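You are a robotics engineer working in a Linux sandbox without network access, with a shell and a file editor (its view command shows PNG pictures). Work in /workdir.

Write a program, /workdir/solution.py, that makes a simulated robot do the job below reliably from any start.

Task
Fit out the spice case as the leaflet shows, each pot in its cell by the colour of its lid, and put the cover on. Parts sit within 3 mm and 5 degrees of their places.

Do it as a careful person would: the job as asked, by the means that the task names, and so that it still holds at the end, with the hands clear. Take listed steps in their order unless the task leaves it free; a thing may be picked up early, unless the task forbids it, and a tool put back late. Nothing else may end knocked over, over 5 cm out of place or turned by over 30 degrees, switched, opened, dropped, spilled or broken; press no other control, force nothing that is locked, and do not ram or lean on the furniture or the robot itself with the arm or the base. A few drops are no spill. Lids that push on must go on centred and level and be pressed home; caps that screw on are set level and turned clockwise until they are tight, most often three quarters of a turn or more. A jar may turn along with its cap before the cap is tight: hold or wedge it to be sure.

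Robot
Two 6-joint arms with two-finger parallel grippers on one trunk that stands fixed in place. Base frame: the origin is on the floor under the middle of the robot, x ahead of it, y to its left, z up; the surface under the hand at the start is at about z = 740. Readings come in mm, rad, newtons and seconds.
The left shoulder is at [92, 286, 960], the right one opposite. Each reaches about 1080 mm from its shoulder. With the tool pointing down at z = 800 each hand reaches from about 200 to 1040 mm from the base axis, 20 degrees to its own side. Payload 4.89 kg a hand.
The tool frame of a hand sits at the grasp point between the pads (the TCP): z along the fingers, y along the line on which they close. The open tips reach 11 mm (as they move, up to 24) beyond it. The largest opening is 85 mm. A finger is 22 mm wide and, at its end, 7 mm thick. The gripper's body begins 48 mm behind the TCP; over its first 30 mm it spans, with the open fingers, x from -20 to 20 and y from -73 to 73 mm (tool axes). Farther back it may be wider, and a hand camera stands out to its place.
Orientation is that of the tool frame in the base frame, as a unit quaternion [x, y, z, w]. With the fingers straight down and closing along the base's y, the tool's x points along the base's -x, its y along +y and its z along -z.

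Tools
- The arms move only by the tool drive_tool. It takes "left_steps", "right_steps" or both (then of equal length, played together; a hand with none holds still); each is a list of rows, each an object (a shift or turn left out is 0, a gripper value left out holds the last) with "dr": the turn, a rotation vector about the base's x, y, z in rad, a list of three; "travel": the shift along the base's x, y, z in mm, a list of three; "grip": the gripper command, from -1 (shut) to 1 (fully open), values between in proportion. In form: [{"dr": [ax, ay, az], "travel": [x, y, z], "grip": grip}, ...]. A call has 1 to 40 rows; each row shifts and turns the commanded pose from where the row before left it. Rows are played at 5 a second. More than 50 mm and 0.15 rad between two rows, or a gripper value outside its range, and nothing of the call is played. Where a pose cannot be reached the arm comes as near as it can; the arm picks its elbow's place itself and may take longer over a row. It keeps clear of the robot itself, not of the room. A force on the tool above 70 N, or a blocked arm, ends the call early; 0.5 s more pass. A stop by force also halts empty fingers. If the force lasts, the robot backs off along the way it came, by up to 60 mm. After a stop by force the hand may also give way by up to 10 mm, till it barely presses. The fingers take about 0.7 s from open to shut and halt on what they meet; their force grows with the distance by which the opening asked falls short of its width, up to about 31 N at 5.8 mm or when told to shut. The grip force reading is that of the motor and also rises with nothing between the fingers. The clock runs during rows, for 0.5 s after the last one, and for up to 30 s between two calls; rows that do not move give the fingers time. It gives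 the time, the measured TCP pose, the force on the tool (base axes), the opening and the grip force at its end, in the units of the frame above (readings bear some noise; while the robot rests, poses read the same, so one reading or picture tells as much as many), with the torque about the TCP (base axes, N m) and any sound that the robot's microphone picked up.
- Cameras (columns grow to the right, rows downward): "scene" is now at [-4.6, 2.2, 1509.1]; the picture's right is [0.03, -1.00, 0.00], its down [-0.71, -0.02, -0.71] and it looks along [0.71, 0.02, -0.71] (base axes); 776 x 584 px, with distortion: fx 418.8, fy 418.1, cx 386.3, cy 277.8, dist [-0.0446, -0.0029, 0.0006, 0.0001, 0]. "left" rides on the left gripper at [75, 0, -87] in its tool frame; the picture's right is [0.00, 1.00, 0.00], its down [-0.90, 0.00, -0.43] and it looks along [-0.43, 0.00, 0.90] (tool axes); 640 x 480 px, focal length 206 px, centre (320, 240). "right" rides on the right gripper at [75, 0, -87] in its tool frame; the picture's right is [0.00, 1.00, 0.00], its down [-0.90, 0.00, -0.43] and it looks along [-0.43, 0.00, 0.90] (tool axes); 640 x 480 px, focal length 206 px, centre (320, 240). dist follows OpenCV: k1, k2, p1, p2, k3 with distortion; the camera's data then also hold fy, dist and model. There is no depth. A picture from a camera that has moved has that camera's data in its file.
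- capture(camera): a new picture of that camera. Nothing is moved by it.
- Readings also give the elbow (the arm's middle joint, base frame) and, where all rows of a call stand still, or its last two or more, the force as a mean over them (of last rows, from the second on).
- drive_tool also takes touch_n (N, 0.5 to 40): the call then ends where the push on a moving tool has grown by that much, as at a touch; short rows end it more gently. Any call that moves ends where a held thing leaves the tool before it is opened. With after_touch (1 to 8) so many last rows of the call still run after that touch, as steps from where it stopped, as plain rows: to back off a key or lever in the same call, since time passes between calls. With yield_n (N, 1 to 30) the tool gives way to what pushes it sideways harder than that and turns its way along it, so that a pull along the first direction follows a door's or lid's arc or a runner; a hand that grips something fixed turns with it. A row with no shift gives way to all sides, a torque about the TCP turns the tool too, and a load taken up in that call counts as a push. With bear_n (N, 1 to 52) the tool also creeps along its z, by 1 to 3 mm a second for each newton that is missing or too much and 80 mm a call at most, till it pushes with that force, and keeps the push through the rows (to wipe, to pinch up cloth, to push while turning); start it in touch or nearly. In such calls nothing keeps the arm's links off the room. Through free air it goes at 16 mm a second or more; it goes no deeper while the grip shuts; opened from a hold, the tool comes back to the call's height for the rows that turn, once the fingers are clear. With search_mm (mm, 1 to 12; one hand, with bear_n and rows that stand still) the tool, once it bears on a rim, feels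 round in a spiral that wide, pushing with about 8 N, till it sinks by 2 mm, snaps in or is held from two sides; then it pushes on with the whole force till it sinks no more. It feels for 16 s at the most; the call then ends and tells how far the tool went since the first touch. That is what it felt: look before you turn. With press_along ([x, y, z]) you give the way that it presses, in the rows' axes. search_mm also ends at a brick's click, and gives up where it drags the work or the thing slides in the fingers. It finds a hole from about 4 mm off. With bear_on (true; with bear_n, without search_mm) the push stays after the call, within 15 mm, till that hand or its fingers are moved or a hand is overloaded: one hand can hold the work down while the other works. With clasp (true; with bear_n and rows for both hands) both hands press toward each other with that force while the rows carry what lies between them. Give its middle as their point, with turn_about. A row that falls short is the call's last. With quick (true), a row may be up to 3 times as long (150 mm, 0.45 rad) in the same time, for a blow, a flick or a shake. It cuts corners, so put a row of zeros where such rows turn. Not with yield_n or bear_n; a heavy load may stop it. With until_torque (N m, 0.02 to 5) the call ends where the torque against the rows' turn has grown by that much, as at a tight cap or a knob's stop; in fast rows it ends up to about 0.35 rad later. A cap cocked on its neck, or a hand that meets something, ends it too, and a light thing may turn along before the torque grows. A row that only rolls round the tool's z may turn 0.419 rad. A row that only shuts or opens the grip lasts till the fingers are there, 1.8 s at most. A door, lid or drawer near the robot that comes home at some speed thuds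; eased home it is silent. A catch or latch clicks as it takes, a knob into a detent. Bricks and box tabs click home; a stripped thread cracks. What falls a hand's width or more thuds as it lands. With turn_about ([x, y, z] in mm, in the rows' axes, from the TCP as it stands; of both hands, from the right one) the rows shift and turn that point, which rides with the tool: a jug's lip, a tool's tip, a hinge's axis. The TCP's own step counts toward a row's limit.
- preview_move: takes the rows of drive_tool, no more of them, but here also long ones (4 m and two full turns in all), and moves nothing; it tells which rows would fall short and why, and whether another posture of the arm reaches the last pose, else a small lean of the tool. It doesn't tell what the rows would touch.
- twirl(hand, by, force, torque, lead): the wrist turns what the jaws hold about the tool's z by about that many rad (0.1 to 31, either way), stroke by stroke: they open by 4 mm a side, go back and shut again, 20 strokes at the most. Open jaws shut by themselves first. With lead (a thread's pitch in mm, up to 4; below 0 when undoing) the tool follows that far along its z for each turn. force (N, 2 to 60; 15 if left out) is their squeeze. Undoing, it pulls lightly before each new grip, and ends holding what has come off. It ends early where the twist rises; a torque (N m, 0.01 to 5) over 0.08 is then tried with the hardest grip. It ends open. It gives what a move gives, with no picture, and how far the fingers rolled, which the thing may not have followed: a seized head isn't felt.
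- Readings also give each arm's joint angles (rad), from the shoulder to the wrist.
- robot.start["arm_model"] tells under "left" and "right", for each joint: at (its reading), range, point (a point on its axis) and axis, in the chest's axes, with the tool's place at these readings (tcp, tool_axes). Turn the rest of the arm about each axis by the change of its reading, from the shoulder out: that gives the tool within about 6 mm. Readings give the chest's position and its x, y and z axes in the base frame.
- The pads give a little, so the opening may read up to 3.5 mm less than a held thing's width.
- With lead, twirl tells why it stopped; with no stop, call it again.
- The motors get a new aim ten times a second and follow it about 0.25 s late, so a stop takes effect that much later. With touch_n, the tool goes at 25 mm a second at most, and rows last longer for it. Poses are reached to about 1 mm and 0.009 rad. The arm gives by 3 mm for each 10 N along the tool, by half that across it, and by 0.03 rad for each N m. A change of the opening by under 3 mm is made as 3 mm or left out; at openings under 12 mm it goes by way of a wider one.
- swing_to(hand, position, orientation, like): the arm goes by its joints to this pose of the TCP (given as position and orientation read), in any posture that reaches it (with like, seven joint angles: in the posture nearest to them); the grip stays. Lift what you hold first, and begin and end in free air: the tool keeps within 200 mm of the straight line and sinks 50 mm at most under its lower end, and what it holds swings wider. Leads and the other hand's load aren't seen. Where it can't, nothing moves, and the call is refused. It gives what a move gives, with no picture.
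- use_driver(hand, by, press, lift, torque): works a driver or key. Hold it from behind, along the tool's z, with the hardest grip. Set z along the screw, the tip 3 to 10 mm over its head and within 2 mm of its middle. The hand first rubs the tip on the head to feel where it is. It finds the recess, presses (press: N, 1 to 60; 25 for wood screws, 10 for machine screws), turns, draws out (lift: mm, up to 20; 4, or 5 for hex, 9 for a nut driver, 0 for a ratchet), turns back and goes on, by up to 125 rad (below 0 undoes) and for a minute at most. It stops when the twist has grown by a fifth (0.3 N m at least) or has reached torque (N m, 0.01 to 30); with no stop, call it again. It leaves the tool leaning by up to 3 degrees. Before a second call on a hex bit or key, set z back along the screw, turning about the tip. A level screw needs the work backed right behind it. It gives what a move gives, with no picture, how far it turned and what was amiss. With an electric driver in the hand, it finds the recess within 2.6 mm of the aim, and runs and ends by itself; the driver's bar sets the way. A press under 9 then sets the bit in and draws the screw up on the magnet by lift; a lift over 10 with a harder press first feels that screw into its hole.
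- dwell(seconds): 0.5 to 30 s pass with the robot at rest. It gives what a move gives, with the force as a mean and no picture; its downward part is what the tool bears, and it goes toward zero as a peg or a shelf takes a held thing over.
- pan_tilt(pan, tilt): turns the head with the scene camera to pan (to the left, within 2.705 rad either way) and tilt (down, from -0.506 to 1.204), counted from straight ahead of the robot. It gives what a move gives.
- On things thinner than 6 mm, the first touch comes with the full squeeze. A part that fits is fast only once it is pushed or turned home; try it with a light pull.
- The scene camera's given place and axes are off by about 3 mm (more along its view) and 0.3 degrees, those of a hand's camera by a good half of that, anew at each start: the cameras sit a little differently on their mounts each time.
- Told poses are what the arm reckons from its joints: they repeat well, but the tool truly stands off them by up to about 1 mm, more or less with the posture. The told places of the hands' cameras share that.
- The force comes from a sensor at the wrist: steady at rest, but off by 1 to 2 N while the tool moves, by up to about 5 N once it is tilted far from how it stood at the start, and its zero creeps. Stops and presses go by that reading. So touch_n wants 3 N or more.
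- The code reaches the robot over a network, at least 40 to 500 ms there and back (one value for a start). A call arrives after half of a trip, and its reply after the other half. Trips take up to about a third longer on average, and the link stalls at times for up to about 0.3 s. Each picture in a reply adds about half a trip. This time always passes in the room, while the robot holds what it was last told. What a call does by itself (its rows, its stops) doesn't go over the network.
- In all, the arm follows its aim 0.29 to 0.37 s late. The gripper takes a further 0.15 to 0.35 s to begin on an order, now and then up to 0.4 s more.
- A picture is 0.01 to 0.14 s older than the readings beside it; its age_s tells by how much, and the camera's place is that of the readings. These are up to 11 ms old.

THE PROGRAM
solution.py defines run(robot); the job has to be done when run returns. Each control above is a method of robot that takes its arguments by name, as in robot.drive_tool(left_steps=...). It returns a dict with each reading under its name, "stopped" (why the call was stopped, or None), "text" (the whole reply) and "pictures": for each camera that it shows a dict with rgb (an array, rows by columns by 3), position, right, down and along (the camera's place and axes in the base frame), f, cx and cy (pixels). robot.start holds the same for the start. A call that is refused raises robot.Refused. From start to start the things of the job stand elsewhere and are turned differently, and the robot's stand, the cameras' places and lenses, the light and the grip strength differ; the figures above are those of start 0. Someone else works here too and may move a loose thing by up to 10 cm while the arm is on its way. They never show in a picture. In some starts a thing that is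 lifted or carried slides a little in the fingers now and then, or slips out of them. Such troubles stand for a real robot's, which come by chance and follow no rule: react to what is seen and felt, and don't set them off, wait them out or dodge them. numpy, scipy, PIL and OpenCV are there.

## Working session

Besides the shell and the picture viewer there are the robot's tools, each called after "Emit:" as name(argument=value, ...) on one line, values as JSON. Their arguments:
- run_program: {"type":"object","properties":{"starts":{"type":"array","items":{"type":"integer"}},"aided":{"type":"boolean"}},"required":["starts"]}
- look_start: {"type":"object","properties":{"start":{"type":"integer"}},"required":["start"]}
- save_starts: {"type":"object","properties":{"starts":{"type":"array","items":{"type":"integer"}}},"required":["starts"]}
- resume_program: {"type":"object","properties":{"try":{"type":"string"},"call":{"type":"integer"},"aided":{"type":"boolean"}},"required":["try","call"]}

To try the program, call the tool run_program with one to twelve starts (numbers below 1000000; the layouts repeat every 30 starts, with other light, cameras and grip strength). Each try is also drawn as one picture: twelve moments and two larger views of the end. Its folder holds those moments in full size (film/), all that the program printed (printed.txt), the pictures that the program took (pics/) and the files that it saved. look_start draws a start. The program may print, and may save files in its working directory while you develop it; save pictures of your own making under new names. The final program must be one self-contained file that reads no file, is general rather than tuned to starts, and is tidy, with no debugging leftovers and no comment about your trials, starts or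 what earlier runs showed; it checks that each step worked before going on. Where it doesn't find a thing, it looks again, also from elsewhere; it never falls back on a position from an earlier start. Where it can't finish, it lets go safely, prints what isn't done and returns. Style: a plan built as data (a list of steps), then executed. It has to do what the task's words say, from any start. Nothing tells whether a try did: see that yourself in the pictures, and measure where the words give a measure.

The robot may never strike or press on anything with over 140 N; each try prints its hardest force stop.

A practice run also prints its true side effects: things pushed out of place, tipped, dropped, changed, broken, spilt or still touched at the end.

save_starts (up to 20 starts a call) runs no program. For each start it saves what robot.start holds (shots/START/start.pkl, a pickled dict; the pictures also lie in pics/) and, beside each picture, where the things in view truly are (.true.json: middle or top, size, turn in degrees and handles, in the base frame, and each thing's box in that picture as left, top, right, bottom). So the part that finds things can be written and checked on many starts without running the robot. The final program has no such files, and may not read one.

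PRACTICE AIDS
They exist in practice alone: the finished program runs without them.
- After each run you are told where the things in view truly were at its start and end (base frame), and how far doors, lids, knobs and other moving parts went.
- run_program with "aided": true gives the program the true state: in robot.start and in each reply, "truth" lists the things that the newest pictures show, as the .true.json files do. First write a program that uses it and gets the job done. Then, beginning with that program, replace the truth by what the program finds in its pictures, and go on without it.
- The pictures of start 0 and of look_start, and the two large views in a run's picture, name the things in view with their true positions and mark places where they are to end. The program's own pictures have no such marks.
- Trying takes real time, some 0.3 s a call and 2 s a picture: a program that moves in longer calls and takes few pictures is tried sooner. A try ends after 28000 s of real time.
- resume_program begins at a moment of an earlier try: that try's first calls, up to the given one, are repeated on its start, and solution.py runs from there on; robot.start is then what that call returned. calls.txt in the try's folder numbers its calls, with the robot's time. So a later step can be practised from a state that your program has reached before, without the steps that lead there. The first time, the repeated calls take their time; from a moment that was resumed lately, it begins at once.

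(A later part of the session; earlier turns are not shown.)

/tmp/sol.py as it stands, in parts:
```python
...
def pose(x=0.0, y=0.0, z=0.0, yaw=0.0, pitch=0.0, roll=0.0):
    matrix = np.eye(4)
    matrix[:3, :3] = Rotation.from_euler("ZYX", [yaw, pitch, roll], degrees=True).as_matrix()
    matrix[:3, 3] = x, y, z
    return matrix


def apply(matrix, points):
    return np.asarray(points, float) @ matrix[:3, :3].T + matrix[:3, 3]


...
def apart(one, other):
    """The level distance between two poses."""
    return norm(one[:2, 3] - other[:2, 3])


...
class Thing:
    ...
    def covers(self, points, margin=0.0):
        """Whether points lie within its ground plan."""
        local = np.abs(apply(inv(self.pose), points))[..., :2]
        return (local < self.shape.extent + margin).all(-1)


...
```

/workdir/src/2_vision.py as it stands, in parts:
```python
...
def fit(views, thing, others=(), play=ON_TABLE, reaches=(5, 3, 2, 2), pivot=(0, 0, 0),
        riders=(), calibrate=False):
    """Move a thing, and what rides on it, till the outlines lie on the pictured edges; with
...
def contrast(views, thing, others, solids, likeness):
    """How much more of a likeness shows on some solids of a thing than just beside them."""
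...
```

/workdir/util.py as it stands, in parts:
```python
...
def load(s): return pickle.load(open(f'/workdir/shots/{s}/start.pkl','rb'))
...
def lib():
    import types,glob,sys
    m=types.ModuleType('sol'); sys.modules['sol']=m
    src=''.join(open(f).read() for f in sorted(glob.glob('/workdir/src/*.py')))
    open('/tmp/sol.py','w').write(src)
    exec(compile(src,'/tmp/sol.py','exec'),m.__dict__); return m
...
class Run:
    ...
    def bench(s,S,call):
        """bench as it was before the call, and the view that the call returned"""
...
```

```bash
cd /workdir && cat src/3_arm.py; cat t37.py | head -40
```

```text
# ---------------------------------------------------------------- moving
# A hand's frame is its tool frame turned upright: z points back up the fingers, x away from the
# camera, and the fingers close along y.

UPRIGHT = np.diag([-1.0, 1.0, -1.0, 1.0])
FAST, STEADY, SLOW, CREEP = 45, 22, 12, 3     # mm a row
CLEAR = TABLE + 96                            # whatever is carried passes above this
HOVER = TABLE + 125                           # the empty hand travels above this


class Trouble(Exception):
    """Something went wrong that a fresh look and another try may mend."""


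def fingertip(opening):
    """How far the fingers reach beyond the grasp point."""
    return np.interp(opening, (24, 40, 60, 85), (24, 22.5, 19, 11))


def tip_points(opening):
    outer = opening / 2 + 5
    return list(product((-11, 0, 11), (-outer, outer), [2 - fingertip(opening)]))


def hand_points(opening):
    """Points on the outside of fingers, knuckles, body and camera."""
    tip, inner = -fingertip(opening), opening / 2
    profile = [(0, 0), (7, 0), (0, 15), (9, 15), (0, 37), (14, 37), (33, 45)]
    points = [(x, side * (inner + y), tip + z)
              for (y, z), x, side in product(profile, (-11, 0, 11), (-1, 1))]
    points += product((-20, 20), (-70, -35, 0, 35, 70), (48, 63, 78))
    points += product((-42, 42), (-30, 0, 30), (80, 100, 120))
    return np.array(points + list(product((-95, -55), (-22, 0, 22), (75, 105))))


def rows_through(poses):
    """Rows from pose to pose, in the robot's steps of 0.1 mm and 0.01 degrees so that no
    remainders add up."""
    turns = [np.zeros(3)] + [turn_between(start, end) for start, end in zip(poses, poses[1:])]
    turns = np.radians(np.diff(np.degrees(np.cumsum(turns, 0)).round(2), axis=0))
    shifts = np.diff(np.array(poses)[:, :3, 3].round(1), axis=0)
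    return [{"travel": shift, "dr": turn} for shift, turn in zip(shifts.tolist(), turns.tolist())]


class Arm:
    def __init__(self, robot, side, readings):
        self.robot, self.side, self.readings = robot, side, readings
        model = robot.start["arm_model"][side]
        joints, across = np.array(model["point"]), np.array(model["axis"][1])
        flat = joints - np.outer(joints @ across, across)
        self.shoulder = joints[0] + robot.start["chest position"]
        self.offset = (model["tcp"] - joints[0]) @ across
        self.length = norm(flat[3] - flat[1]) + norm(flat[4] - flat[3])
        self.wrist = (joints[6] - joints[5]) @ model["axis"][5]
        self.tool = (model["tcp"] - joints[5]) @ model["tool_axes"][2]
        self.home = pose(330, self.shoulder[1] * 1.2, TABLE + 260)
        self.hand = self.read_hand()
        self.aim = self.hand                  # the pose that the arm was last told
        self.camera_poses = []                # its camera's, in the hand's frame
        self.mount = np.zeros(6)              # how its camera truly sits, against what is told
        self.held = None                      # the thing in the fingers
        self.first_grip = self.grip = None    # its pose in the hand when it was taken, and now

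    def read_hand(self):
        tool = pose(*self.readings[self.side + "_position"])
        tool[:3, :3] = Rotation.from_quat(self.readings[self.side + "_orientation"]).as_matrix()
        return tool @ UPRIGHT

    def note_camera(self, camera):
        """Take the hand's pose from that of its camera, which is told more finely."""
        self.camera_poses.append(inv(self.read_hand()) @ camera)
        self.hand = camera @ inv(np.mean(self.camera_poses, 0))

    def hold(self, thing, place):
        """Note that a thing is in the fingers, and where it is."""
        self.held, thing.pose, thing.fitted = thing, place, False
        self.first_grip = self.grip = inv(self.hand) @ place

    @property
    def sag(self):
        """How far the held thing seems to have slid down."""
        return max((self.hand @ (self.first_grip - self.grip))[2, 3], 0)

    @property
    def opening(self):
        return self.readings[self.side + "_grip_width"]

    @property
    def force(self):
        return np.array(self.readings[self.side + "_wrist_force"])

    @property
    def moment(self):
        return np.array(self.readings[self.side + "_moment"])

    def posture(self, hand):
        """The heading of the arm, the length that it has to spare, and the twist of its wrist."""
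        x, y, z = hand[:3, 3] + self.tool * hand[:3, 2] - self.shoulder
        out = np.sqrt(max(x * x + y * y - self.offset ** 2, 1.0))
        heading = np.arctan2(y, x) - np.arctan2(self.offset, out)
        ahead = np.array([np.cos(heading), np.sin(heading), 0])
        link = unit(np.cross((-ahead[1], ahead[0], 0), hand[:3, 2]))
        spare = self.length - norm(out * ahead + (0, 0, z) - abs(self.wrist) * link)
        twist = np.arctan2(-link @ hand[:3, 1], link @ hand[:3, 0])
        return np.degrees(heading), spare, np.degrees(twist)

    def reaches(self, hand, margin=6.0):
        _, spare, twist = self.posture(hand)
        return margin < spare < self.length - 160 and abs(twist) < 155

    def within_reach(self, hand, margin=2.0):
        """The pose, drawn toward the shoulder as far as is needed to reach it."""
        for _ in range(8):
            lack = margin - self.posture(hand)[1]
            if lack > 0:
                hand = shifted(hand, *lack * unit(self.shoulder[:2] - hand[:2, 3]))
        return hand

    def path(self, start, end, pace):
        """Poses along a straight move that turns the wrist the way its joint allows."""
        def numbers(hand):
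            yaw, pitch, roll = Rotation.from_matrix(hand[:3, :3]).as_euler("ZYX", degrees=True)
            heading = self.posture(hand)[0]
            return np.array([*hand[:3, 3], heading + wrap(yaw - heading), pitch, roll])

        first, last = numbers(start), numbers(end)
        count = int(max(norm((last - first)[:3]) / pace, norm((last - first)[3:]) / 7)) + 1
        return [self.within_reach(pose(*row)) for row in np.linspace(first, last, count + 1)[1:]]

    def drive(self, rows, **options):
        try:
            reply = self.robot.drive_tool(**{self.side + "_steps": rows}, **options)
        except self.robot.Refused as refusal:
            raise Trouble(f"the {self.side} arm refused a move: {refusal}") from refusal
        self.readings.update(reply)
        self.hand = self.read_hand()
        if self.held:
            self.held.pose = self.hand @ self.grip
            if self.opening < 3 or "left the" in (reply["stopped"] or ""):
                lost, self.held, self.aim = self.held, None, self.hand
                lost.lose()
                raise Trouble(f"the {lost.name} slipped out of the fingers")
        return reply["stopped"]

    def move(self, *waypoints, pace=FAST, opening=None, touch=None, settle=0, **options):
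        """Go through the waypoints.  With touch (N), return whether a touch ended the move."""
        poses = [self.aim]
        for waypoint in waypoints:
            poses += self.path(poses[-1], waypoint, pace)
        poses += poses[-1:] * settle
        rows = rows_through(poses)
        if opening is not None:
            rows[0]["grip"] = opening / 42.5 - 1
        if touch:
            options["touch_n"] = touch
        stopped = None
        while rows and not stopped:
            stopped = self.drive(rows[:40], **options)
            del rows[:40]
        self.aim = self.stopping_place(poses) if stopped else poses[-1]
        astray = norm((self.hand - self.aim)[:3, 3])
        touched = bool(stopped and touch and "as was asked" in stopped)
        if astray > 4 and not touched:
            self.aim = self.hand
        if (stopped or astray > 8) and not touched:
            raise Trouble(stopped or f"the {self.side} arm fell short of its aim")
        return touched

    def stopping_place(self, poses):
        """The pose on a path that lies nearest to the hand."""
        here, nearest = self.hand, []
        for start, end in zip(poses, poses[1:]):
            step = np.concatenate([(end - start)[:3, 3], 100 * turn_between(start, end)])
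            gone = np.concatenate([(here - start)[:3, 3], 100 * turn_between(start, here)])
            step *= np.clip(gone @ step / max(step @ step, 1e-9), 0, 1)
            place = nudge(step / (1, 1, 1, 100, 100, 100), start[:3, 3]) @ start
            nearest.append((norm(gone - step), place))
        return min(nearest, key=lambda pair: pair[0])[1]

    def set_opening(self, opening):
        self.drive([{"grip": min(opening, 85) / 42.5 - 1}])

    def grasp(self, hand, width):
        """Ease the open fingers to a pose, and shut them on something of a width."""
        opening = self.opening
        if self.move(hand, pace=5, touch=5):
            raise Trouble("the fingers met something on their way")
        self.set_opening(0)
        if abs(self.opening - width) > 3.6:
            self.set_opening(max(opening, self.opening + 8))
            raise Trouble("the fingers did not get hold of it")

    def travel(self, target, opening=None):
        """Take the empty hand to a pose, over everything on the table."""
        if self.aim[2, 3] < HOVER - 15:
            self.move(shifted(self.aim, z=HOVER - self.aim[2, 3]), pace=STEADY)
        self.move(self.within_reach(target), opening=opening, settle=2)

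    def park(self):
        if norm((self.aim - self.home)[:3, 3]) > 20:
            self.travel(self.home)


import util,sys,numpy as np,cv2
S=util.lib(); ims=[]
for a in sys.argv[1:]:
    r,c=a.rsplit(':',1); R=util.Run(r); c=max(k for k in R.pic if k<=int(c)); b,arm,v=R.bench(S,c)
    k=c
    while k+1<len(R.L)-1 and k<c+1: k+=1
    util.put_state(S,b,R.L[k][3]); im=util.draw(S,v,b.things,k=1); cv2.putText(im,'%s:%d'%(r,c),(5,470),0,0.6,(255,255,0),1); ims.append(cv2.resize(im,(640,480)))
while len(ims)%3 and len(ims)>3: ims.append(ims[0]*0)
util.save('/tmp/m.png',np.vstack([np.hstack(ims[i:i+3]) for i in range(0,len(ims),3)]))
```

```bash
cd /workdir && python3 - <<'E'
import pickle,numpy as np
c=pickle.load(open('runs/037_start63/calls.pkl','rb'))
print(type(c),len(c))
for i in (188,189,190):
    e=c[i]
    print(i,type(e), e.keys() if isinstance(e,dict) else [type(x) for x in e])
E
ls runs/037_start63 runs/037_start63/film; ls runs/037_start63/pics | sed -n 170,200p | grep png
```

```text
<class 'list'> 324
188 <class 'tuple'> [<class 'str'>, <class 'dict'>, <class 'dict'>, <class 'dict'>]
189 <class 'tuple'> [<class 'str'>, <class 'dict'>, <class 'dict'>, <class 'dict'>]
190 <class 'tuple'> [<class 'str'>, <class 'dict'>, <class 'dict'>, <class 'dict'>]
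runs/037_start63:
calls.pkl
calls.txt
film
film.png
pics
printed.txt
solution.py

runs/037_start63/film:
00_0s.png
01_40s.png
02_62s.png
03_110s.png
04_157s.png
05_224s.png
06_278s.png
07_385s.png
08_533s.png
09_638s.png
10_724s.png
11_806s.png
283_right.png
285_right.png
288_right.png
290_scene.png
292_left.png
294_left.png
297_left.png
299_left.png
302_left.png
304_left.png
306_left.png
313_left.png
315_left.png
317_left.png
321_right.png
323_right.png
```

```bash
cd /workdir && python3 - <<'E'
import pickle,numpy as np
c=pickle.load(open('runs/037_start63/calls.pkl','rb'))
for i in (189,190):
    e=c[i]
    print(i,e[0],str(e[1])[:900]); print({k:e[2][k] for k in e[2] if 'right_pos' in k or 'right_grip' in k})
E
rm -f /tmp/m.png; python3 t37.py 37:63:184 37:63:186 37:63:194
```

```text
189 drive_tool {'right_steps': [{'grip': -1.0}]}
{'right_position': [566.3, -410.3, 795.4], 'right_grip_width': 8.1, 'right_grip_force': 31.2}
190 drive_tool {'right_steps': [{'travel': [0.0, 0.0, 8.700000000000045], 'dr': [0.0, 0.0, 0.0]}, {'travel': [0.0, 0.0, 8.699999999999932], 'dr': [0.0, 0.0, 0.0]}, {'travel': [0.0, 0.0, 8.600000000000023], 'dr': [0.0, 0.0, 0.0]}, {'travel': [0.0, 0.0, 8.700000000000045], 'dr': [0.0, 0.0, 0.0]}, {'travel': [9.0, 0.0, 0.0], 'dr': [0.0, 0.0, 0.0]}, {'travel': [7.0, 7.0, 0.0], 'dr': [0.0, 0.0, 0.0]}, {'travel': [0.0, 0.0, 8.699999999999932], 'dr': [0.0, 0.0, 0.0]}, {'travel': [0.0, 0.0, 8.700000000000045], 'dr': [0.0, 0.0, 0.0]}, {'travel': [0.0, 0.0, 8.600000000000023], 'dr': [0.0, 0.0, 0.0]}, {'travel': [0.0, 0.0, 8.699999999999932], 'dr': [0.0, 0.0, 0.0]}, {'travel': [0.0, 0.0, 8.700000000000045], 'dr': [0.0, 0.0, 0.0]}]}
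{'right_position': [581.8, -403.0, 836.6], 'right_grip_width': 0.0, 'right_grip_force': 22.6}
```

View /tmp/m.png

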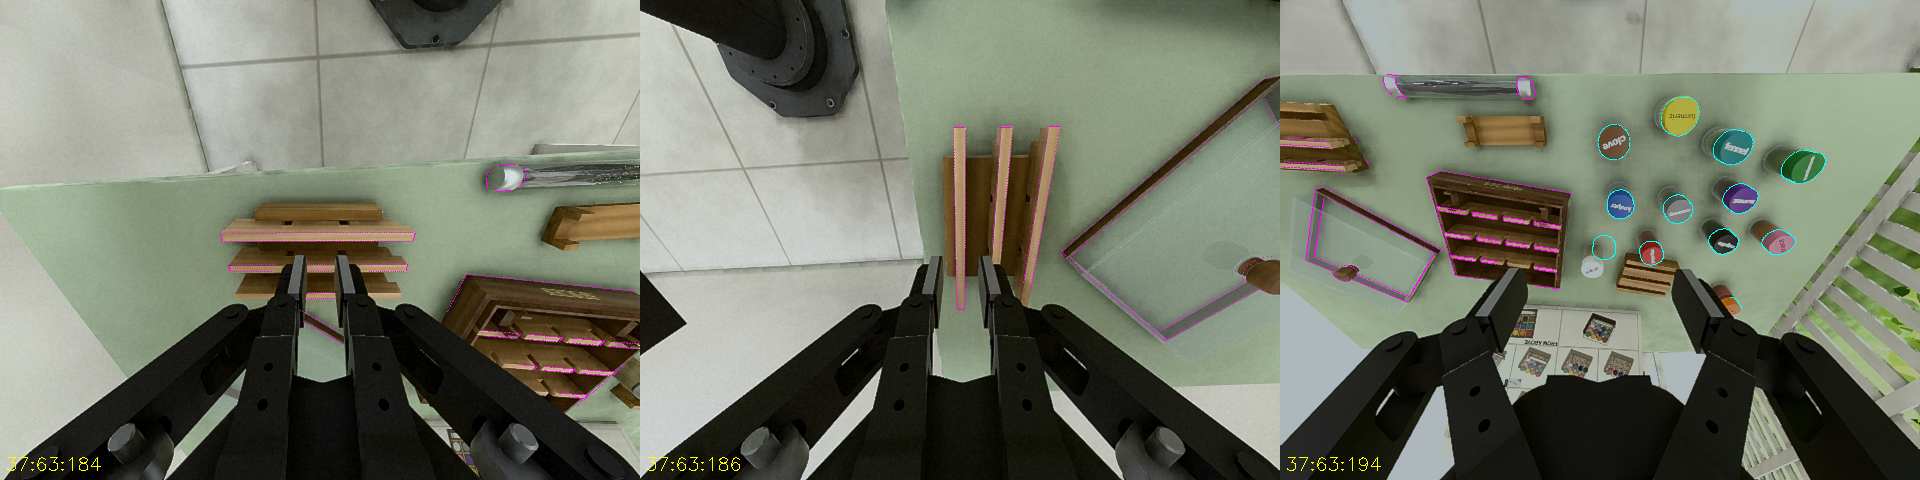

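```bash
cd /workdir && grep -E '^\[c(3[0-9][0-9]|4[0-5][0-9]|46[0-2]) ' runs/037_start61/printed.txt | grep -v 'hardest press of base, trunk or arm so far: 77 N., .stops so far: 1.\]' | grep -vE 'case change' | cut -c1-330 | head -90
```

```text
[c300 p87 t573] STRAYS green pot [582. 101.] 0.56 (545.44 146.02 762.09 | 95.90 88.0 174.1) [0.55, 0.46, 0.45, 0.34]
[c300 p87 t573] survey cpu 16.2
[c300 p87 t573]     FALLEN green pot (552.18 113.75 740.00 | -78.21 0.0 0.0) None
[c300 p87 t573]      teal pot (463.45 194.12 739.93 | 0.00 -0.0 -0.0) [0.41]
[c300 p87 t573]      blue pot (536.74 16.60 740.24 | 0.00 -0.0 -0.0) [0.47]
[c300 p87 t573]      purple pot (557.77 197.64 739.81 | -0.00 0.0 -0.0) [0.51]
[c300 p87 t573]      pink pot (532.96 309.50 740.07 | -0.00 0.0 -0.0) [0.5]
[c300 p87 t573]      brown pot (445.95 11.32 739.91 | -0.00 0.0 -0.0) [0.38]
[c300 p87 t573]      black pot (678.83 245.67 739.95 | -0.00 -0.0 0.0) [0.24]
[c300 p87 t573]      grey pot (620.54 154.96 740.42 | 0.00 0.0 0.0) [0.27]
[c300 p87 t573]      white pot (652.26 37.29 740.71 | -0.00 -0.0 0.0) [0.49]
[c300 p87 t573]      tube (446.08 -183.27 739.70 | 91.71 -0.0 0.0) [0.3, 0.23]
[c300 p87 t573]      cover (706.47 -428.75 740.58 | 16.65 0.0 -0.0) [0.35]
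[c300 p87 t573] STEP green pot (79.50 74.00 8.00 | 0.00 0.0 0.0)
[c300 p87 t573]   pick left cost -17.8 (19.00 0.00 30.15 | 0.00 0.0 0.0) 0.0 0.0
[c302 p88 t582]   confirm green pot (552.58 113.98 740.03 | -78.19 0.3 0.0) moved (-0.14 0.44 0.03 | 0.02 0.3 0.0) []
[c305 p88 t589]   picked True 42.0 31.8
[c306 p88 t591]   set down (518.42 -281.76 740.00 | 90.00 0.0 0.0)
[c311 p88 t606]   lowered () (-0.05 0.39 -0.07 | 0.08 0.3 0.0) [-1.6 -0.   1.5] [-0.04 -0.24  0.02]
[c316 p89 t620]       TRUTH cardamom pot [ 523. -281.  761.] -180.0 tilt 90
[c320 p91 t628] STRAYS green pot [ 518. -282.] 0.66 (523.27 -316.05 766.40 | -90.17 85.2 -179.8) [0.66, 0.66, 0.61, 0.51]
[c320 p91 t628]   pick right cost -19.0 (0.00 0.00 25.08 | -90.00 0.0 0.0) 0.0 0.0
[c322 p92 t636]   confirm green pot (523.53 -281.91 740.11 | 89.76 0.4 0.0) moved (1.33 -0.06 0.11 | 0.09 0.4 0.0) []
[c325 p92 t643]   picked True 66.0 31.9
[c326 p92 t645]   set down (782.42 22.24 740.00 | 180.00 0.0 0.0)
[c331 p92 t659]   lowered () (-0.52 0.14 0.51 | -0.16 0.3 -0.2) [ 0.2 -0.2  1.3] [0.02 0.06 0.04]
[c336 p93 t672]       TRUTH cardamom pot [783.  20. 761.] -90.0 tilt 90
[c340 p95 t681] STRAYS green pot [783.  22.] 0.50 (815.19 20.12 756.94 | -170.83 85.3 9.5) [0.5, 0.49, 0.46, 0.46]
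[c340 p95 t681]   pick left cost -18.9 (0.00 0.00 30.15 | 180.00 0.0 0.0) 0.0 0.0
[c342 p96 t688]   confirm green pot (784.11 20.15 740.16 | 179.65 0.4 -0.0) moved (-1.74 0.15 0.16 | -0.02 0.4 -0.0) []
[c345 p96 t695]   picked True 41.6 31.5
[c346 p96 t697]   set down (518.42 -281.76 740.00 | 90.00 0.0 0.0)
[c351 p96 t711]   lowered () (-1.31 0.30 0.36 | 0.16 0.3 0.2) [-0.8 -0.4  1.3] [-0.04 -0.08  0.03]
[c356 p97 t724]       TRUTH cardamom pot [ 518. -281.  761.] -180.0 tilt 90
[c360 p99 t733] STRAYS green pot [ 518. -283.] 0.69 (518.68 -315.69 766.25 | -89.95 85.3 179.9) [0.68, 0.51, 0.5, 0.48]
[c360 p99 t733]   pick right cost -19.0 (0.00 0.00 25.08 | -90.00 0.0 0.0) 0.0 0.0
[c362 p100 t740]   confirm green pot (518.78 -281.52 740.04 | 89.92 0.3 -0.0) moved (1.35 -0.16 0.04 | -0.19 0.3 -0.0) []
[c365 p100 t747]   picked True 66.0 31.6
[c366 p100 t749]   set down (782.42 22.24 740.00 | 180.00 0.0 0.0)
[c371 p100 t764]   lowered () (-0.49 -0.78 0.34 | -0.00 0.2 -0.1) [0.9 0.4 1.8] [-0.02  0.08  0.02]
[c380 p103 t786] STRAYS green pot [783.  23.] 0.53 (815.58 22.82 757.11 | -172.22 85.8 7.0) [0.52, 0.51, 0.46, 0.46]
[c380 p103 t786]   pick left cost -18.9 (0.00 0.00 30.15 | 180.00 0.0 0.0) 0.0 0.0
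[c382 p104 t793]   confirm green pot (783.99 22.08 740.08 | -179.26 0.2 -0.0) moved (-1.26 0.31 0.08 | -0.05 0.2 -0.0) []
[c385 p104 t800]   picked True 41.6 31.2
[c386 p104 t802]   set down (518.42 -281.76 740.00 | 90.00 0.0 0.0)
[c391 p104 t816]   lowered () (-1.92 1.01 0.08 | 0.32 0.3 0.0) [-0.6  0.1  1.2] [-0.06 -0.1   0.02]
[c400 p107 t838] STRAYS green pot [ 517. -284.] 0.69 (517.54 -316.71 766.78 | -97.34 84.9 173.0) [0.68, 0.66, 0.64, 0.52]
[c400 p107 t838]   pick right cost -19.0 (0.00 0.00 25.08 | -90.00 0.0 0.0) 0.0 0.0
[c402 p108 t845]   confirm green pot (518.15 -282.65 740.21 | 89.98 0.4 0.0) moved (1.28 -0.45 0.21 | 0.25 0.4 0.0) []
[c405 p108 t852]   picked True 66.0 31.5
[c406 p108 t855]   set down (782.42 22.24 740.00 | 180.00 0.0 0.0)
[c411 p108 t869]   lowered () (-0.23 -1.01 0.30 | -0.00 0.6 -0.2) [-0.4 -0.6  0.9] [0.04 0.04 0.04]
[c420 p111 t891] STRAYS green pot [783.  23.] 0.51 (815.13 23.41 756.86 | -173.30 85.4 6.1) [0.51, 0.5, 0.49, 0.47]
[c420 p111 t891]   pick left cost -18.9 (0.00 0.00 30.15 | 180.00 0.0 0.0) 0.0 0.0
[c422 p112 t898]   confirm green pot (783.75 23.09 740.06 | -179.50 0.0 -0.0) moved (-1.45 0.01 0.06 | -0.07 0.0 -0.0) []
[c425 p112 t905]   picked True 41.6 31.5
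[c426 p112 t907]   set down (518.42 -281.76 740.00 | 90.00 0.0 0.0)
[c431 p112 t921]   lowered () (-1.42 1.66 0.06 | 0.00 0.1 0.1) [-0.7  0.2  1.9] [-0.06 -0.1   0.02]
[c440 p115 t943] STRAYS green pot [ 517. -283.] 0.68 (515.83 -316.07 766.89 | -96.23 84.6 174.7) [0.68, 0.68, 0.52, 0.51]
[c440 p115 t943]   pick left cost -4.3 (31.08 0.00 33.25 | 180.00 -30.0 0.0) 0.0 0.0
[c443 p116 t955]   confirm green pot (516.03 -281.90 739.72 | 89.14 -0.9 -0.0) moved (1.42 0.33 -0.28 | 0.03 -0.9 -0.0) []
[c446 p116 t962]   picked True 42.4 31.6
[c447 p116 t964]   set down (730.42 22.24 740.00 | -150.00 0.0 0.0)
[c449 p117 t969]   held change (0.33 0.26 0.12 | 0.00 0.0 0.0) sup 0.42 0.44 42.4 at (729.37 20.38 836.25 | -149.95 0.2 0.3)
[c452 p117 t977] TEXT ['the left forearm leant on something, up to 77 N', 'hardest press of base, trunk or arm so far: 77 N', 'stops so far: 1', 'stopped in row 5 (left hand): the arm was blocked (forearm on something outside); the commanded pose is now the measured one']
[c452 p117 t977]   ! lower stopped in row 5 (left hand): the arm was blocked (forearm on something outside); the commanded pose is now the measured one sup 0.16
[c452 p117 t977]   ! set_down stopped in row 5 (left hand): the arm was blocked (forearm on something outside); the commanded pose is now the measured one sup 0.16
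[c452 p117 t977]   set down (518.42 -269.76 740.00 | -150.00 0.0 0.0)
[c454 p117 t984]   ! set_down the left arm fell short of its aim sup 0.16
[c454 p117 t984]   set down (770.42 22.24 740.00 | -135.00 0.0 0.0)
[c456 p118 t988]   held change (0.01 0.18 -0.04 | -0.00 0.0 0.0) sup 0.45 0.46 42.4 at (771.06 22.43 836.57 | -134.91 0.1 0.0)
[c459 p118 t995]   lowered () (-1.14 -0.06 -0.20 | -0.00 0.0 -0.0) [-1.41 -3.39  1.2 ] [ 0.26 -0.15 -0.44]
[c462 p118 t1004]   pick right cost 0.2 (0.00 0.00 65.15 | 0.00 0.0 0.0) 165 135
```

```bash
cd /workdir && cat > t52.py <<'E'
import util,pickle,sys,numpy as np
from scipy.spatial.transform import Rotation as Ro
np.set_printoptions(precision=0,suppress=True)
S=util.lib()
r,calls=sys.argv[1],sys.argv[2:]
R=util.Run(r); L=R.L
start=L[0][2]
for c in map(int,calls):
    rep=L[c][2]
    side='left' if 'left_steps' in L[c][1] else 'right'
    m=start['arm_model'][side]; q=np.array(rep[side+'_joint angles'])-m['at']
    P=np.vstack([m['point'],m['tcp']]).astype(float); A=np.array(m['axis'],float)
    for i in range(len(A)):
        T=Ro.from_rotvec(A[i]*q[i]); P[i+1:]=T.apply(P[i+1:]-P[i])+P[i]; A[i+1:]=T.apply(A[i+1:]) if i+1<len(A) else A[i+1:]
    print(c,side,'\n',P+start['chest position'],rep[side+'_elbow'],rep[side+'_position'], np.round(Ro.from_quat(rep[side+'_orientation']).as_matrix()[:,2]*100))
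E
python3 t52.py 37:61 452 454 459; rm -f /tmp/m.png; python3 t37.py 37:61:449 37:61:456
```

```text
452 left 
 [[  60.  420.  960.]
 [ -20.  307.  960.]
 [ -20.  307.  960.]
 [ 350.  206. 1187.]
 [ 549.   66.  880.]
 [ 475.  -38.  880.]
 [ 616.  -41.  890.]
 [ 723.   20.  819.]] [350.1, 206.0, 1186.0] [723.4, 19.6, 819.4] [ 76.  43. -49.]
454 left 
 [[  60.  420.  960.]
 [ -62.  355.  960.]
 [ -62.  355.  960.]
 [ 226.   94. 1176.]
 [ 397. -225. 1025.]
 [ 285. -285. 1025.]
 [ 407. -330.  969.]
 [ 513. -268.  898.]] [226.0, 94.1, 1176.0] [513.2, -268.5, 898.3] [ 75.  43. -50.]
459 left 
 [[  60.  420.  960.]
 [ -19.  307.  960.]
 [ -19.  307.  960.]
 [ 366.  196. 1152.]
 [ 609.   25.  896.]
 [ 536.  -79.  896.]
 [ 676.  -72.  874.]
 [ 762.   15.  803.]] [366.1, 196.0, 1151.1] [762.5, 14.9, 802.6] [ 61.  61. -50.]
```

View /tmp/m.png

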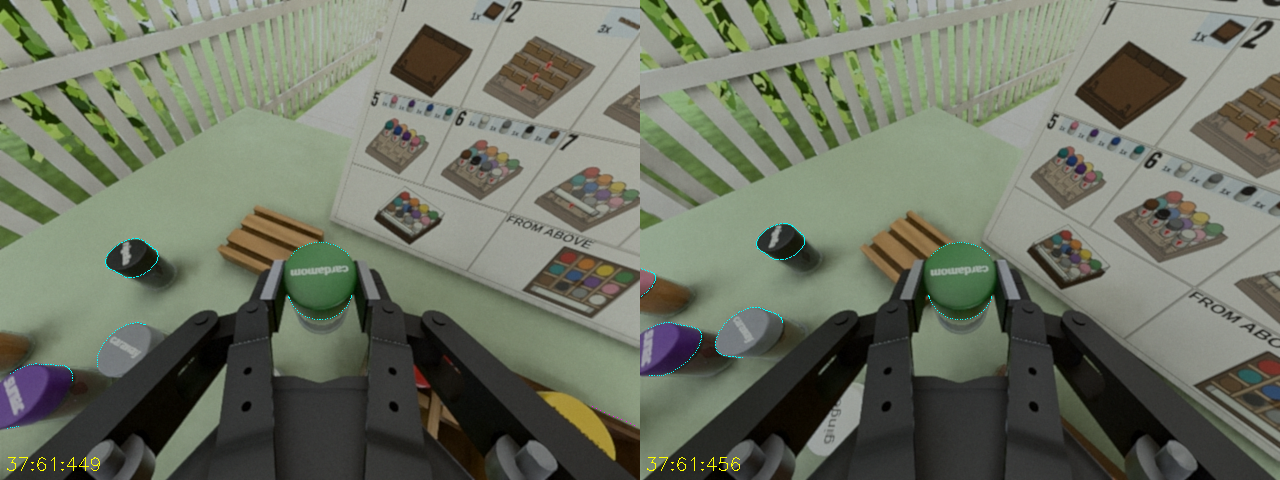

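```bash
cd /workdir && grep -n '^def \|^class ' src/2_vision.py; sed -n '/^def search/,/^def find_table/p;/^def contrast/,$p' src/2_vision.py
```

```text
15:class View:
90:def stencils(patch, half, step):
98:def search(views, shape, z, centre, radius, yaws=None, step=1.5, count=1, others=()):
131:def visible_edges(view, thing, others):
159:def measure_edges(view, thing, others, reach):
183:def motion_rows(frame, pivot, points, gains):
189:def fit(views, thing, others=(), play=ON_TABLE, reaches=(5, 3, 2, 2), pivot=(0, 0, 0),
224:def table_top(centre, length, width, yaw):
229:def find_table(view, centre):
243:def slot_darkness(views, case_pose):
257:def evidence(views, divider, rivals, others):
278:def overlap(one, other):
287:def best_first(pairs):
291:def sightings(views, shape, centre, radius, count, others, step, reach, yaws=None, levels=None):
304:def contrast(views, thing, others, solids, likeness):
323:def agreement(views, open_views, thing, others):
333:def shortlist(views, shape, place, count=64):
346:def stray_sightings(views, plain, centre, radius, count, others, step, reach):
def search(views, shape, z, centre, radius, yaws=None, step=1.5, count=1, others=()):
    """The poses at height z near a centre where a shape's patches stand out best, with scores."""
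    half = 10 + norm(shape.extent)
    grid = square_grid(centre, radius + half, step)
    layers = []
    for patch in shape.patches:
        planes = [view.level(grid, z + patch.height) for view in views]
        layers.append((sum(np.float32(patch.likeness(rgb)) * seen for rgb, seen in planes),
                       sum(seen for _, seen in planes), stencils(patch, half, step)))
    margin, enough = int(half / step), 0.7 if len(views) == 1 else 2.0
    inner = grid[margin:-margin, margin:-margin]
    best, best_yaw = np.full(inner.shape[:2], -1.0), np.zeros(inner.shape[:2])
    for yaw in np.arange(0, shape.period or 1, max(2, 250 // half)) if yaws is None else yaws:
        turn, score = cv2.getRotationMatrix2D((margin, margin), -float(yaw), 1), 0
        for likeness, seen, masks in layers:
            for sign, mask in zip((1, -1), masks):
                mask = cv2.warpAffine(mask, turn, mask.shape) / mask.sum()
                share = np.maximum(cv2.matchTemplate(seen, mask, cv2.TM_CCORR), enough)
                score = score + sign * cv2.matchTemplate(likeness, mask, cv2.TM_CCORR) / share
        best_yaw[score > best] = yaw
        best = np.maximum(best, score)
    best[norm(inner - np.asarray(centre)[:2], axis=-1) > radius] = -1
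    found = []
    while len(found) < count and best.max() > -1:
        peak = np.unravel_index(best.argmax(), best.shape)
        place = pose(*inner[peak], z, best_yaw[peak])
        if not any(other.covers(place[:3, 3], 10) for other in others):
            found.append((best[peak] / len(layers), place))
        local = np.abs((inner - inner[peak]) @ place[:2, :2])
        best[(local[..., 0] < 0.7 * half) & (local[..., 1] < 20)] = -1
    return found


def visible_edges(view, thing, others):
    """Points on a thing's outline that the camera can see, with their tangents and normals."""
    shape, eye, turn = thing.shape, view.eye, thing.pose[:3, :3].T
    local_eye, up = apply(inv(thing.pose), eye), thing.pose[2, :3]
    runs = [run for solid in shape.outline for run in solid.edges(local_eye, up, shape)]
    rows = np.vstack(runs + [np.empty((0, 9))])
    points, tangents = apply(thing.pose, rows[:, :3]), rows[:, 3:6] @ turn
    if not len(points):
        return points, points, points
    rays = points - eye
    normals = unit(np.cross(rays, tangents))
    normals *= np.sign((normals * (rows[:, 6:] @ turn)).sum(1))[:, None]
    beside = rays + normals * norm(rays, axis=1, keepdims=True) / view.focal[0]
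    keep = view.shows(points) & view.shows(points + 4 * (beside - rays))
    keep &= thing.entry(eye, rays, -0.3) > 1
    if shape.gloss:
        keep &= thing.distance(points + 2 * rows[:, 6:] @ turn) > 2.5
    elif not shape.top_only:
        for ray in (0.8 * rays + 0.2 * beside, 2 * beside - rays):
            keep &= np.isinf(thing.entry(eye, ray, solids=shape.outline))
        if shape.kind == "case":
            keep &= np.isinf(thing.entry(eye, beside))
    for other in others:
        if other is not thing and other.pose is not None and keep.any():
            keep[keep] = other.entry(eye, rays[keep], 1.5) > 0.98
    return points[keep], tangents[keep], normals[keep]


def measure_edges(view, thing, others, reach):
    """For each outline point: the pixels that a mm of its motion makes across the edge, the
    pixels by which the pictured edge lies outside it, and how distinct that edge is."""
    points, tangents, normals = visible_edges(view, thing, others)
    if not len(points):
        return points, points, np.zeros(0), np.zeros(0)
    pixels = view.project(points)
    along = unit(view.project(points + 0.1 * tangents) - pixels)
    across = along[:, ::-1] * (1, -1)
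    gain = ((view.project(points + 0.1 * normals) - pixels) * across).sum(1) / 0.1
    across *= np.sign(gain)[:, None]
    steps = np.arange(-reach - 1.5, reach + 1.6, 0.5)
    lines = pixels[:, None] + steps[:, None] * across[:, None]
    rgb = np.mean([view.sample(view.rgb, lines + k * along[:, None]) for k in (-1, 0, 1)], 0)
    tone = thing.shape.tone(rgb)
    fall = (tone[:, :-4] + tone[:, 1:-3] - tone[:, 3:-1] - tone[:, 4:]) / 2
    before, here, after, steps = fall[:, :-2], fall[:, 1:-1], fall[:, 2:], steps[3:-3]
    peaks = np.where((here >= before) & (here > after), np.maximum(here, 0), 0)
    pick = np.arange(len(points)), (peaks * np.exp(-0.7 * (steps / reach) ** 2)).argmax(1)
    bend = np.minimum((before + after - 2 * here)[pick], -1e-6)
    offsets = steps[pick[1]] + 0.5 * np.clip((before - after)[pick] / (2 * bend), -0.5, 0.5)
    return points, normals * np.abs(gain)[:, None], offsets, ramp(peaks[pick], 0.03, 0.1)


def motion_rows(frame, pivot, points, gains):
    """How edges move in the picture with shifts along, and turns about, a frame's axes."""
    levers = np.cross(points - apply(frame, pivot), gains)
    return np.hstack([gains @ frame[:3, :3], levers @ frame[:3, :3]])


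def fit(views, thing, others=(), play=ON_TABLE, reaches=(5, 3, 2, 2), pivot=(0, 0, 0),
        riders=(), calibrate=False):
    """Move a thing, and what rides on it, till the outlines lie on the pictured edges; with
    calibrate, the views' mount moves too.  Returns the share of outline that is borne out."""
    start, mount = thing.pose, views[0].mount
    state = np.concatenate([np.zeros(6), mount, [0]])     # pose, mount, widening by blur
    spread = np.concatenate([play, MOUNT_PLAY, [0.15]])
    free = np.array([True] * 6 + [calibrate] * 6 + [True])
    support = 0.0
    for reach in reaches:
        rows, offsets, distinct = [], [], []
        for view, member in product(views, (thing, *riders)):
            points, gains, offset, weight = measure_edges(view, member, others, reach)
            rows.append(np.hstack([motion_rows(thing.pose, pivot, points, gains),
                                   -motion_rows(view.camera, (0, 0, 0), points, gains),
                                   np.ones((len(points), 1))]))
            offsets.append(offset)
            distinct.append(weight)
        rows = (np.vstack(rows) * spread)[:, free]
        offsets, distinct = np.concatenate(offsets), np.concatenate(distinct)
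        if len(offsets) < 20:
            return 0.0
        misses = offsets
        for scale in (reach, reach / 2, reach / 4, reach / 4):
            weighted = rows.T * (0.7 * distinct / (1 + (misses / scale) ** 2))
            step = np.linalg.solve(weighted @ rows + np.eye(free.sum()),
                                   weighted @ offsets - (state / spread)[free])
            misses = offsets - rows @ step
        state[free] += step * spread[free]
        thing.move_to(start @ nudge(state[:6], pivot), riders)
        mount[:] = state[6:12]
        support = np.mean(distinct * (np.abs(misses) < 1.0))
    return support


def table_top(centre, length, width, yaw):
    shape = Shape("table", [block(length, width, (-20, 0))], [], None, [], 180)
    return Thing("table", shape, pose(centre[0], centre[1], TABLE, yaw))


def find_table(view, centre):
def contrast(views, thing, others, solids, likeness):
    """How much more of a likeness shows on some solids of a thing than just beside them."""
    pivot, inside, beside = thing.shape.pivot, [np.zeros(40)], [np.zeros(1)]
    size = max(norm(np.abs(solid.middle - pivot) + solid.half) for solid in solids)
    grid = square_grid((0, 0), 1.2 * size + 8, 2 + size / 100).reshape(-1, 2)
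    for view in views:
        eye = view.eye
        points = apply(thing.pose, pivot) + grid @ view.camera[:3, :2].T
        points = points[view.shows(points)]
        rays = points[np.isfinite(thing.entry(eye, points - eye, 7, solids))] - eye
        if len(rays):
            front = np.min([other.entry(eye, rays, -1) for other in (thing, *others)], 0)
            shown = thing.entry(eye, rays, solids=solids) < front
            marks = likeness(view.colours(eye + rays))
            inside.append(marks[shown])
            beside.append(marks[~shown])
    return np.concatenate(inside).mean() - np.concatenate(beside).mean()


def agreement(views, open_views, thing, others):
    """How well a thing's colour bears a pose out; a pot's jar, too, where the table is behind."""
    shape = thing.shape
    merit = contrast(views, thing, others, shape.outline, shape.colour or shape.patches[0].likeness)
    if shape.kind == "lying pot" and merit > 0:
        jar = contrast(open_views, thing, (), shape.solids, unlike_table)
        merit += np.clip(jar / 2, 0, 2 * merit)
    return merit


def shortlist(views, shape, place, count=64):
    """The attitudes at a place in which a thing's colour stands out best along its ground plan."""
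    poses = np.array([turned(place, shape.pivot, *turn) for turn in shape.attitudes])
    if len(poses) <= count:
        return poses
    points, marks = shape.footprint @ poses[:, :3, :3].swapaxes(1, 2) + poses[:, None, :3, 3], 0
    for view in views:
        likeness = np.float32(shape.colour(view.rgb))
        contrast = (cv2.blur(likeness, (5, 5)) - cv2.blur(likeness, (35, 35))) * view.clear
        marks = marks + view.sample(contrast, view.project(points)).mean(1)
    return poses[np.argsort(-marks)[:count]]


def stray_sightings(views, plain, centre, radius, count, others, step, reach):
    """Things of a shape, at any height and slope, that the views bear out near a centre."""
    shape, places, found, reaches = plain.stray, [], [], (2 * reach, reach, reach, 3, 2, 2)
    for score, place in best_first(pair for z in range(0, 120, 12) for pair in search(
            views, shape, TABLE + z, centre, radius, None, step, count)):
        if score > 0.1 and all(norm((place - other)[:3, 3]) > 15 * step for other in places):
            places.append(place)
    del places[count:]
    if RACK in plain.levels:
        places += [seen.as_stray().pose for _, seen in sightings(
            views, plain, centre, radius, 2, others, step, reach, levels=[TABLE + RACK_TOP])]
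    open_views = [view.without(others) for view in views]
    for place in places:
        near = [other for other in others if other.covers(place[:3, 3], shape.extent[0] + 50)]
        guesses = [Thing(shape.kind, shape, guess) for guess in shortlist(views, shape, place)]
        for thing in sorted(guesses, key=lambda it: -agreement(views, open_views, it, near))[:6]:
            support = fit(views, thing, near, ANYHOW, reaches, shape.pivot)
            thing.pose = max((turned(thing.pose, shape.pivot, *turn) for turn in shape.likenesses),
                             key=lambda like: like[2, 2])
            odds = 1 + 0.1 * min((thing.pose @ shape.standing)[2, 2], 0)     # seldom upside down
            merit = shape.weight * odds * support * agreement(views, open_views, thing, near)
            found.append((merit, thing))
    return best_first(found)
```

```bash
cd /workdir && sed -n '/^def pot_shape/,/^def tube_shape/p;/^class Thing/,$p' src/1_parts.py; cat t51.py
```

```text
def pot_shape(colour):
    def likeness(rgb):
        return ramp(lid_mismatch(rgb, colour), 3.5, 1.5)

    def tone(rgb):
        return -0.08 * lid_mismatch(rgb, colour, 0.2)

    blot = Patch(likeness, [Solid((4.5, 42.5), (-19, 19), (0, 42), axis=2)], 21)
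    attitudes = ((0, -90), (0, 90), *product(range(0, 360, 30), (-60, -30, 0, 30, 60)))
    lying = Stray("lying pot", [roller((-33, 33), 21)], [roller((14, 33), 21)], tone, [blot], 0,
                  spacing=1.5, standing=pose(-33, 0, 21, pitch=90), pivot=(23.5, 0, 21),
                  attitudes=attitudes, likenesses=ROLLS)
    lid = [disc(20.8, (46, 65.6))]
    return Shape("pot", lid + [disc(20.4, (0, 46))], lid, tone, [Patch(likeness, lid, 65)], 0,
                 spacing=1.5, stray=lying)


def pot_foot_shape():
    foot = [disc(20.5, (1, 6))]
    return Shape("pot foot", foot + [disc(20.4, (1, 46))], foot, silver_tone, [], 0, spacing=1)


def tube_shape():
class Thing:
    name: str
    shape: Shape
    pose: np.ndarray = None     # None while its place is not known
    fitted: bool = False        # it sits in the case
    inspected: bool = False     # it is known how high it lies, and which way round
    misses: tuple = ()          # the poses in which a hand has just failed to grip it
    last_seen: np.ndarray = None

    @property
    def is_stray(self):
        return isinstance(self.shape, Stray)

    @property
    def spine(self):
        """Points along the middles of its solids."""
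        return apply(self.pose, [solid.middle + k * solid.half * (1, 0, 0)
                                 for solid in self.shape.solids for k in (-0.7, 0, 0.7)])

    def lose(self):
        if self.pose is not None:
            self.last_seen, self.pose = self.pose, None

    def as_stray(self, roll=0):
        """An upright thing in the shape that it has after a fall, maybe rolled over."""
        stray = self.shape.stray
        place = turned(self.pose @ inv(stray.standing), stray.pivot, roll=roll)
        return Thing(self.name, stray, place)

    def move_to(self, place, riders=()):
        for rider in riders:
            rider.pose = place @ inv(self.pose) @ rider.pose
        self.pose = place

    def entry(self, eye, rays, grow=0.0, solids=None):
        local, rays = apply(inv(self.pose), eye), rays @ self.pose[:3, :3]
        return np.min([solid.entry(local, rays, grow) for solid in solids or self.shape.solids], 0)

    def distance(self, points, glazed=True):
        local = apply(inv(self.pose), points)
        solids = (*self.shape.solids, *(self.shape.glass if glazed else ()))
        return np.min([solid.distance(local) for solid in solids], 0)

    def covers(self, points, margin=0.0):
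        """Whether points lie within its ground plan."""
        local = np.abs(apply(inv(self.pose), points))[..., :2]
        return (local < self.shape.extent + margin).all(-1)


"""re-run every logged close search for a pot"""
import util,sys,re,glob,time,numpy as np,cv2
from util import _p
S=util.lib(); ims=[]
NAME=dict(red='paprika',orange='saffron',yellow='turmeric',green='cardamom',teal='fennel',blue='juniper',purple='sumac',pink='mace',brown='clove',black='nigella',grey='caraway',white='ginger')
show='-v' in sys.argv; args=[a for a in sys.argv[1:] if a!='-v']; cols=[a for a in args if a in NAME]
for a in [a for a in args if a not in NAME]:
  n,_,st=a.partition(':'); st,_,only=st.partition(':')
  for d in sorted(glob.glob('runs/%03d_start%s'%(int(n),st or '*'))):
    rn=d[5:].replace('_start',':'); R=None
    for l in open(d+'/printed.txt'):
        m=re.match(r'\[c(\d+) .*STRAYS (\w+) pot \[ *(-?\d+)\. +(-?\d+)\.\] *(\S*)',l)
        if not m or (cols and m[2] not in cols) or (only and m[1]!=only): continue
        R=R or util.Run(rn); c=int(m[1]); cs=[k for k in R.pic if k<=c][-3:]; vs=[]
        for k in cs: b,_,v=R.bench(S,k); vs.append(v)
        part=[p for p in b.parts if p.name==m[2]+' pot'][0]; t=time.time(); centre=S.pose(int(m[3]),int(m[4]),760)
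        f=b.strays(vs,part,centre,110,3,2.5,5); t=time.time()-t
        tr=[x for k in cs for x in R.L[k][2].get('truth') or [] if NAME[m[2]] in x['name']]
        s='%s:%d %s old %s'%(rn,c,m[2],m[5])
        if f:
            mid=S.apply(f[0][1].pose,(0,0,21)); ax=f[0][1].pose[:3,0]
            rival=[x for x,th in f if th.pose[:3,0]@ax<0.9 or np.linalg.norm(S.apply(th.pose,(0,0,21))-mid)>8]
            s+=' new %.2f rival %.2f %s tilt %.0f'%(f[0][0],max(rival,default=0),mid.round(),np.degrees(np.arccos(ax[2])))
        if tr: s+=' | true %s tilt %s'%(np.array(tr[-1]['centre']),tr[-1].get('tilt'))+(' err %.0f'%np.linalg.norm(mid-tr[-1]['centre']) if f else ' MISSED')
        print(s,'%.0fs'%t,flush=True)
        if show:
            row=[]
            for v in vs:
                u=np.clip(v.project(np.array([tr[-1]['centre'] if tr else mid if f else centre[:3,3]]))[0].astype(int),0,(639,479))
                im=np.pad(util.draw(S,v,[f[0][1]] if f else [],k=2),((130,130),(130,130),(0,0)))[2*u[1]:2*u[1]+260,2*u[0]:2*u[0]+260].copy()
                row.append(im)
            cv2.putText(row[0],'%s:%d'%(rn,c),(3,14),0,0.5,(255,255,0),1); ims.append(np.hstack(row))
if show:
    if len(ims)%2: ims.append(ims[0]*0)
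    util.save('/tmp/m.png',np.vstack([np.hstack(ims[i:i+2]) for i in range(0,len(ims),2)]))
```

```bash
cd /workdir && rm -f /tmp/m.png; python3 t51.py -v 37:49:522 37:49:717 37:60:571 37:60:717; python3 sum.py 37:60 | grep -v STRAYS | sed -n '/SKIPPED brown/,$p' | cut -c1-220 | head -40
```

```text
037:49:522 black old [] new 0.11 rival 0.00 [734. -97. 738.] tilt 65 3s
037:49:717 black old 0.23 new 0.24 rival 0.11 [ 746. -108.  782.] tilt 11 3s
037:60:571 brown old [] | true [803. 196. 773.] tilt 180 MISSED 3s
037:60:717 brown old 0.32 new 0.32 rival 0.28 [844. 270. 749.] tilt 72 | true [803. 196. 773.] tilt 180 err 88 2s
  c SKIPPED brown pot  
c972 black pot  L
  c979 TEXT test drop at (813.03 54.47 835.92 | -50.16 0.1 0.3)  
  c Trouble with the black pot: test drop.  
c1007 black pot  L
  c Trouble with the black pot: the black pot does not sit in the fingers as it should.  
c1038 black pot  L
  c Trouble with the black pot: the black pot does not sit in the fingers as it should.  
c1069 black pot  L c1077 held[13.3 -0.2 -13.0|0.0 -7.1]
  c Trouble with the black pot: the black pot does not sit in the fingers as it should.  
   .. relay relay gap-11.7
  c1115 FALLEN black pot (690.41 -104.44 762.78 | 108.79 -88.7 -0.6) None  
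  c SKIPPED black pot  
c1115 grey pot  L
  c1123 TEXT test drop at (760.68 59.80 835.70 | -50.41 0.1 -0.2)  
  c Trouble with the grey pot: test drop.  
  c1151 FALLEN grey pot (840.97 114.07 785.88 | -61.24 0.3 0.3) None  
c1151 grey pot  L relay gap1.7
c1202 white pot  L
  c Trouble with the white pot: the fingers met something on their way.  
c1231 white pot  L
  c Trouble with the white pot: the fingers met something on their way.  
c1314 cover  R gap5.5 c1332 held[-2.8 1.0 2.8|-0.1 -0.1] gap0.6 seat[-0.3 -0.1 -0.3|-0.0 0.2 s0.84]
  c The case is fitted out and covered.  
  c1343 END real 3457 cpu 530 seated 18 [c1343 p439 t3392] E
```

View /tmp/m.png

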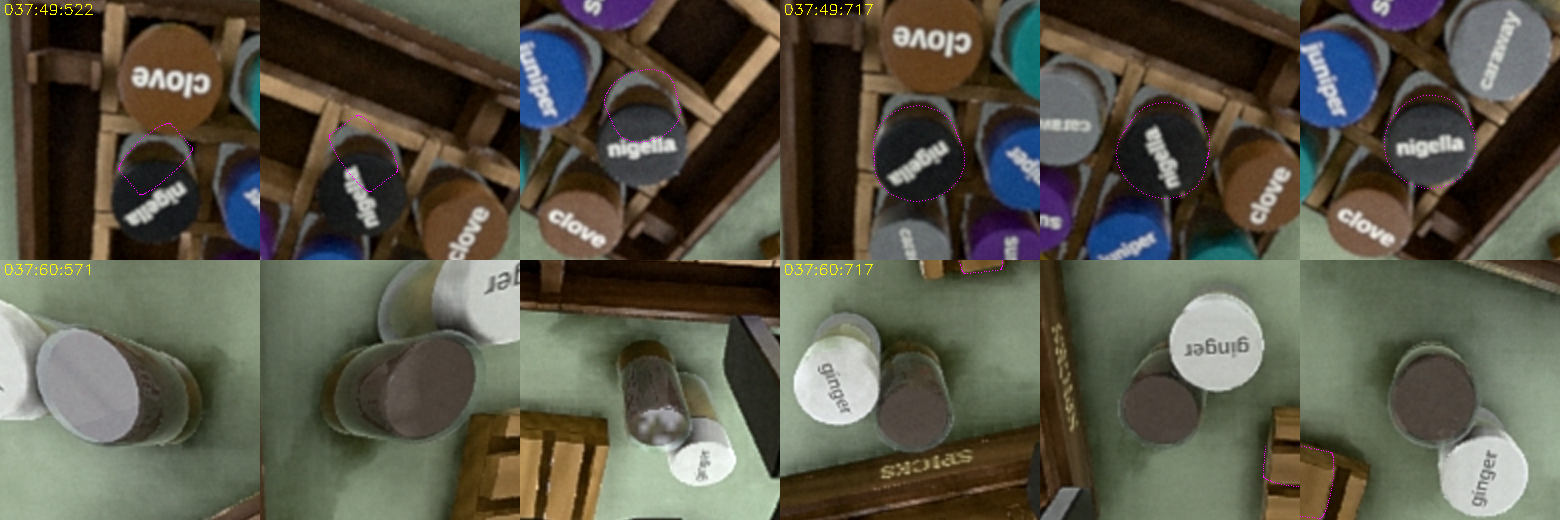

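```bash
cd /workdir && cat > t53.py <<'E'
"""support of each pot model in every cell, in close searches over the case"""
import util,sys,re,glob,numpy as np
S=util.lib()
for n in sys.argv[1:]:
  for d in sorted(glob.glob('runs/%03d_start*'%int(n))):
    rn=d[5:].replace('_start',':'); R=None; seen=set()
    for l in open(d+'/printed.txt'):
        m=re.match(r'\[c(\d+) .*STRAYS (\w+) pot \[ *(-?\d+)\. +(-?\d+)\.\] *(\S*)',l)
        if not m or (m[2],m[3]) in seen: continue
        seen.add((m[2],m[3]))
        R=R or util.Run(rn); c=int(m[1]); cs=[k for k in R.pic if k<=c][-3:]; vs=[]
        for k in cs: b,_,v=R.bench(S,k); vs.append(v)
        if not b.case.covers(np.array([int(m[3]),int(m[4]),760.])): continue
        for col in {m[2],'black','brown'}:
            out=[]
            for st in b.plan[6:18]:
                goal=b.case.pose@st.place
                if any(S.apart(p.pose,goal)<9 and 'pot' in p.name for p in b.fitted): continue
                th=S.Thing(col+' pot',b.shapes[col+' pot'],goal)
                s=S.fit(vs,th,b.things,(3,3,1.5,.01,.02,.02),(5,3,3,2,2))
                out.append('%s %.2f/%.2f'%(st.part[:3],s,S.contrast(vs,th,b.things,th.shape.outline,th.shape.patches[0].likeness)))
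            print(rn,c,col.upper() if col==m[2] else col,' '.join(o for o in out if float(o.split()[1].split('/')[0])>0.27))
E
python3 t53.py 37 | cut -c1-200 | head -70
```

```text
Traceback (most recent call last):
  File "/workdir/t53.py", line 21, in <module>
    out.append('%s %.2f/%.2f'%(st.part[:3],s,S.contrast(vs,th,b.things,th.shape.outline,th.shape.patches[0].likeness)))
                                             ~~~~~~~~~~^^^^^^^^^^^^^^^^^^^^^^^^^^^^^^^^^^^^^^^^^^^^^^^^^^^^^^^^^^^^^^
  File "/tmp/sol.py", line 771, in contrast
    pivot, inside, beside = thing.shape.pivot, [np.zeros(40)], [np.zeros(1)]
                            ^^^^^^^^^^^^^^^^^
AttributeError: 'Shape' object has no attribute 'pivot'
```

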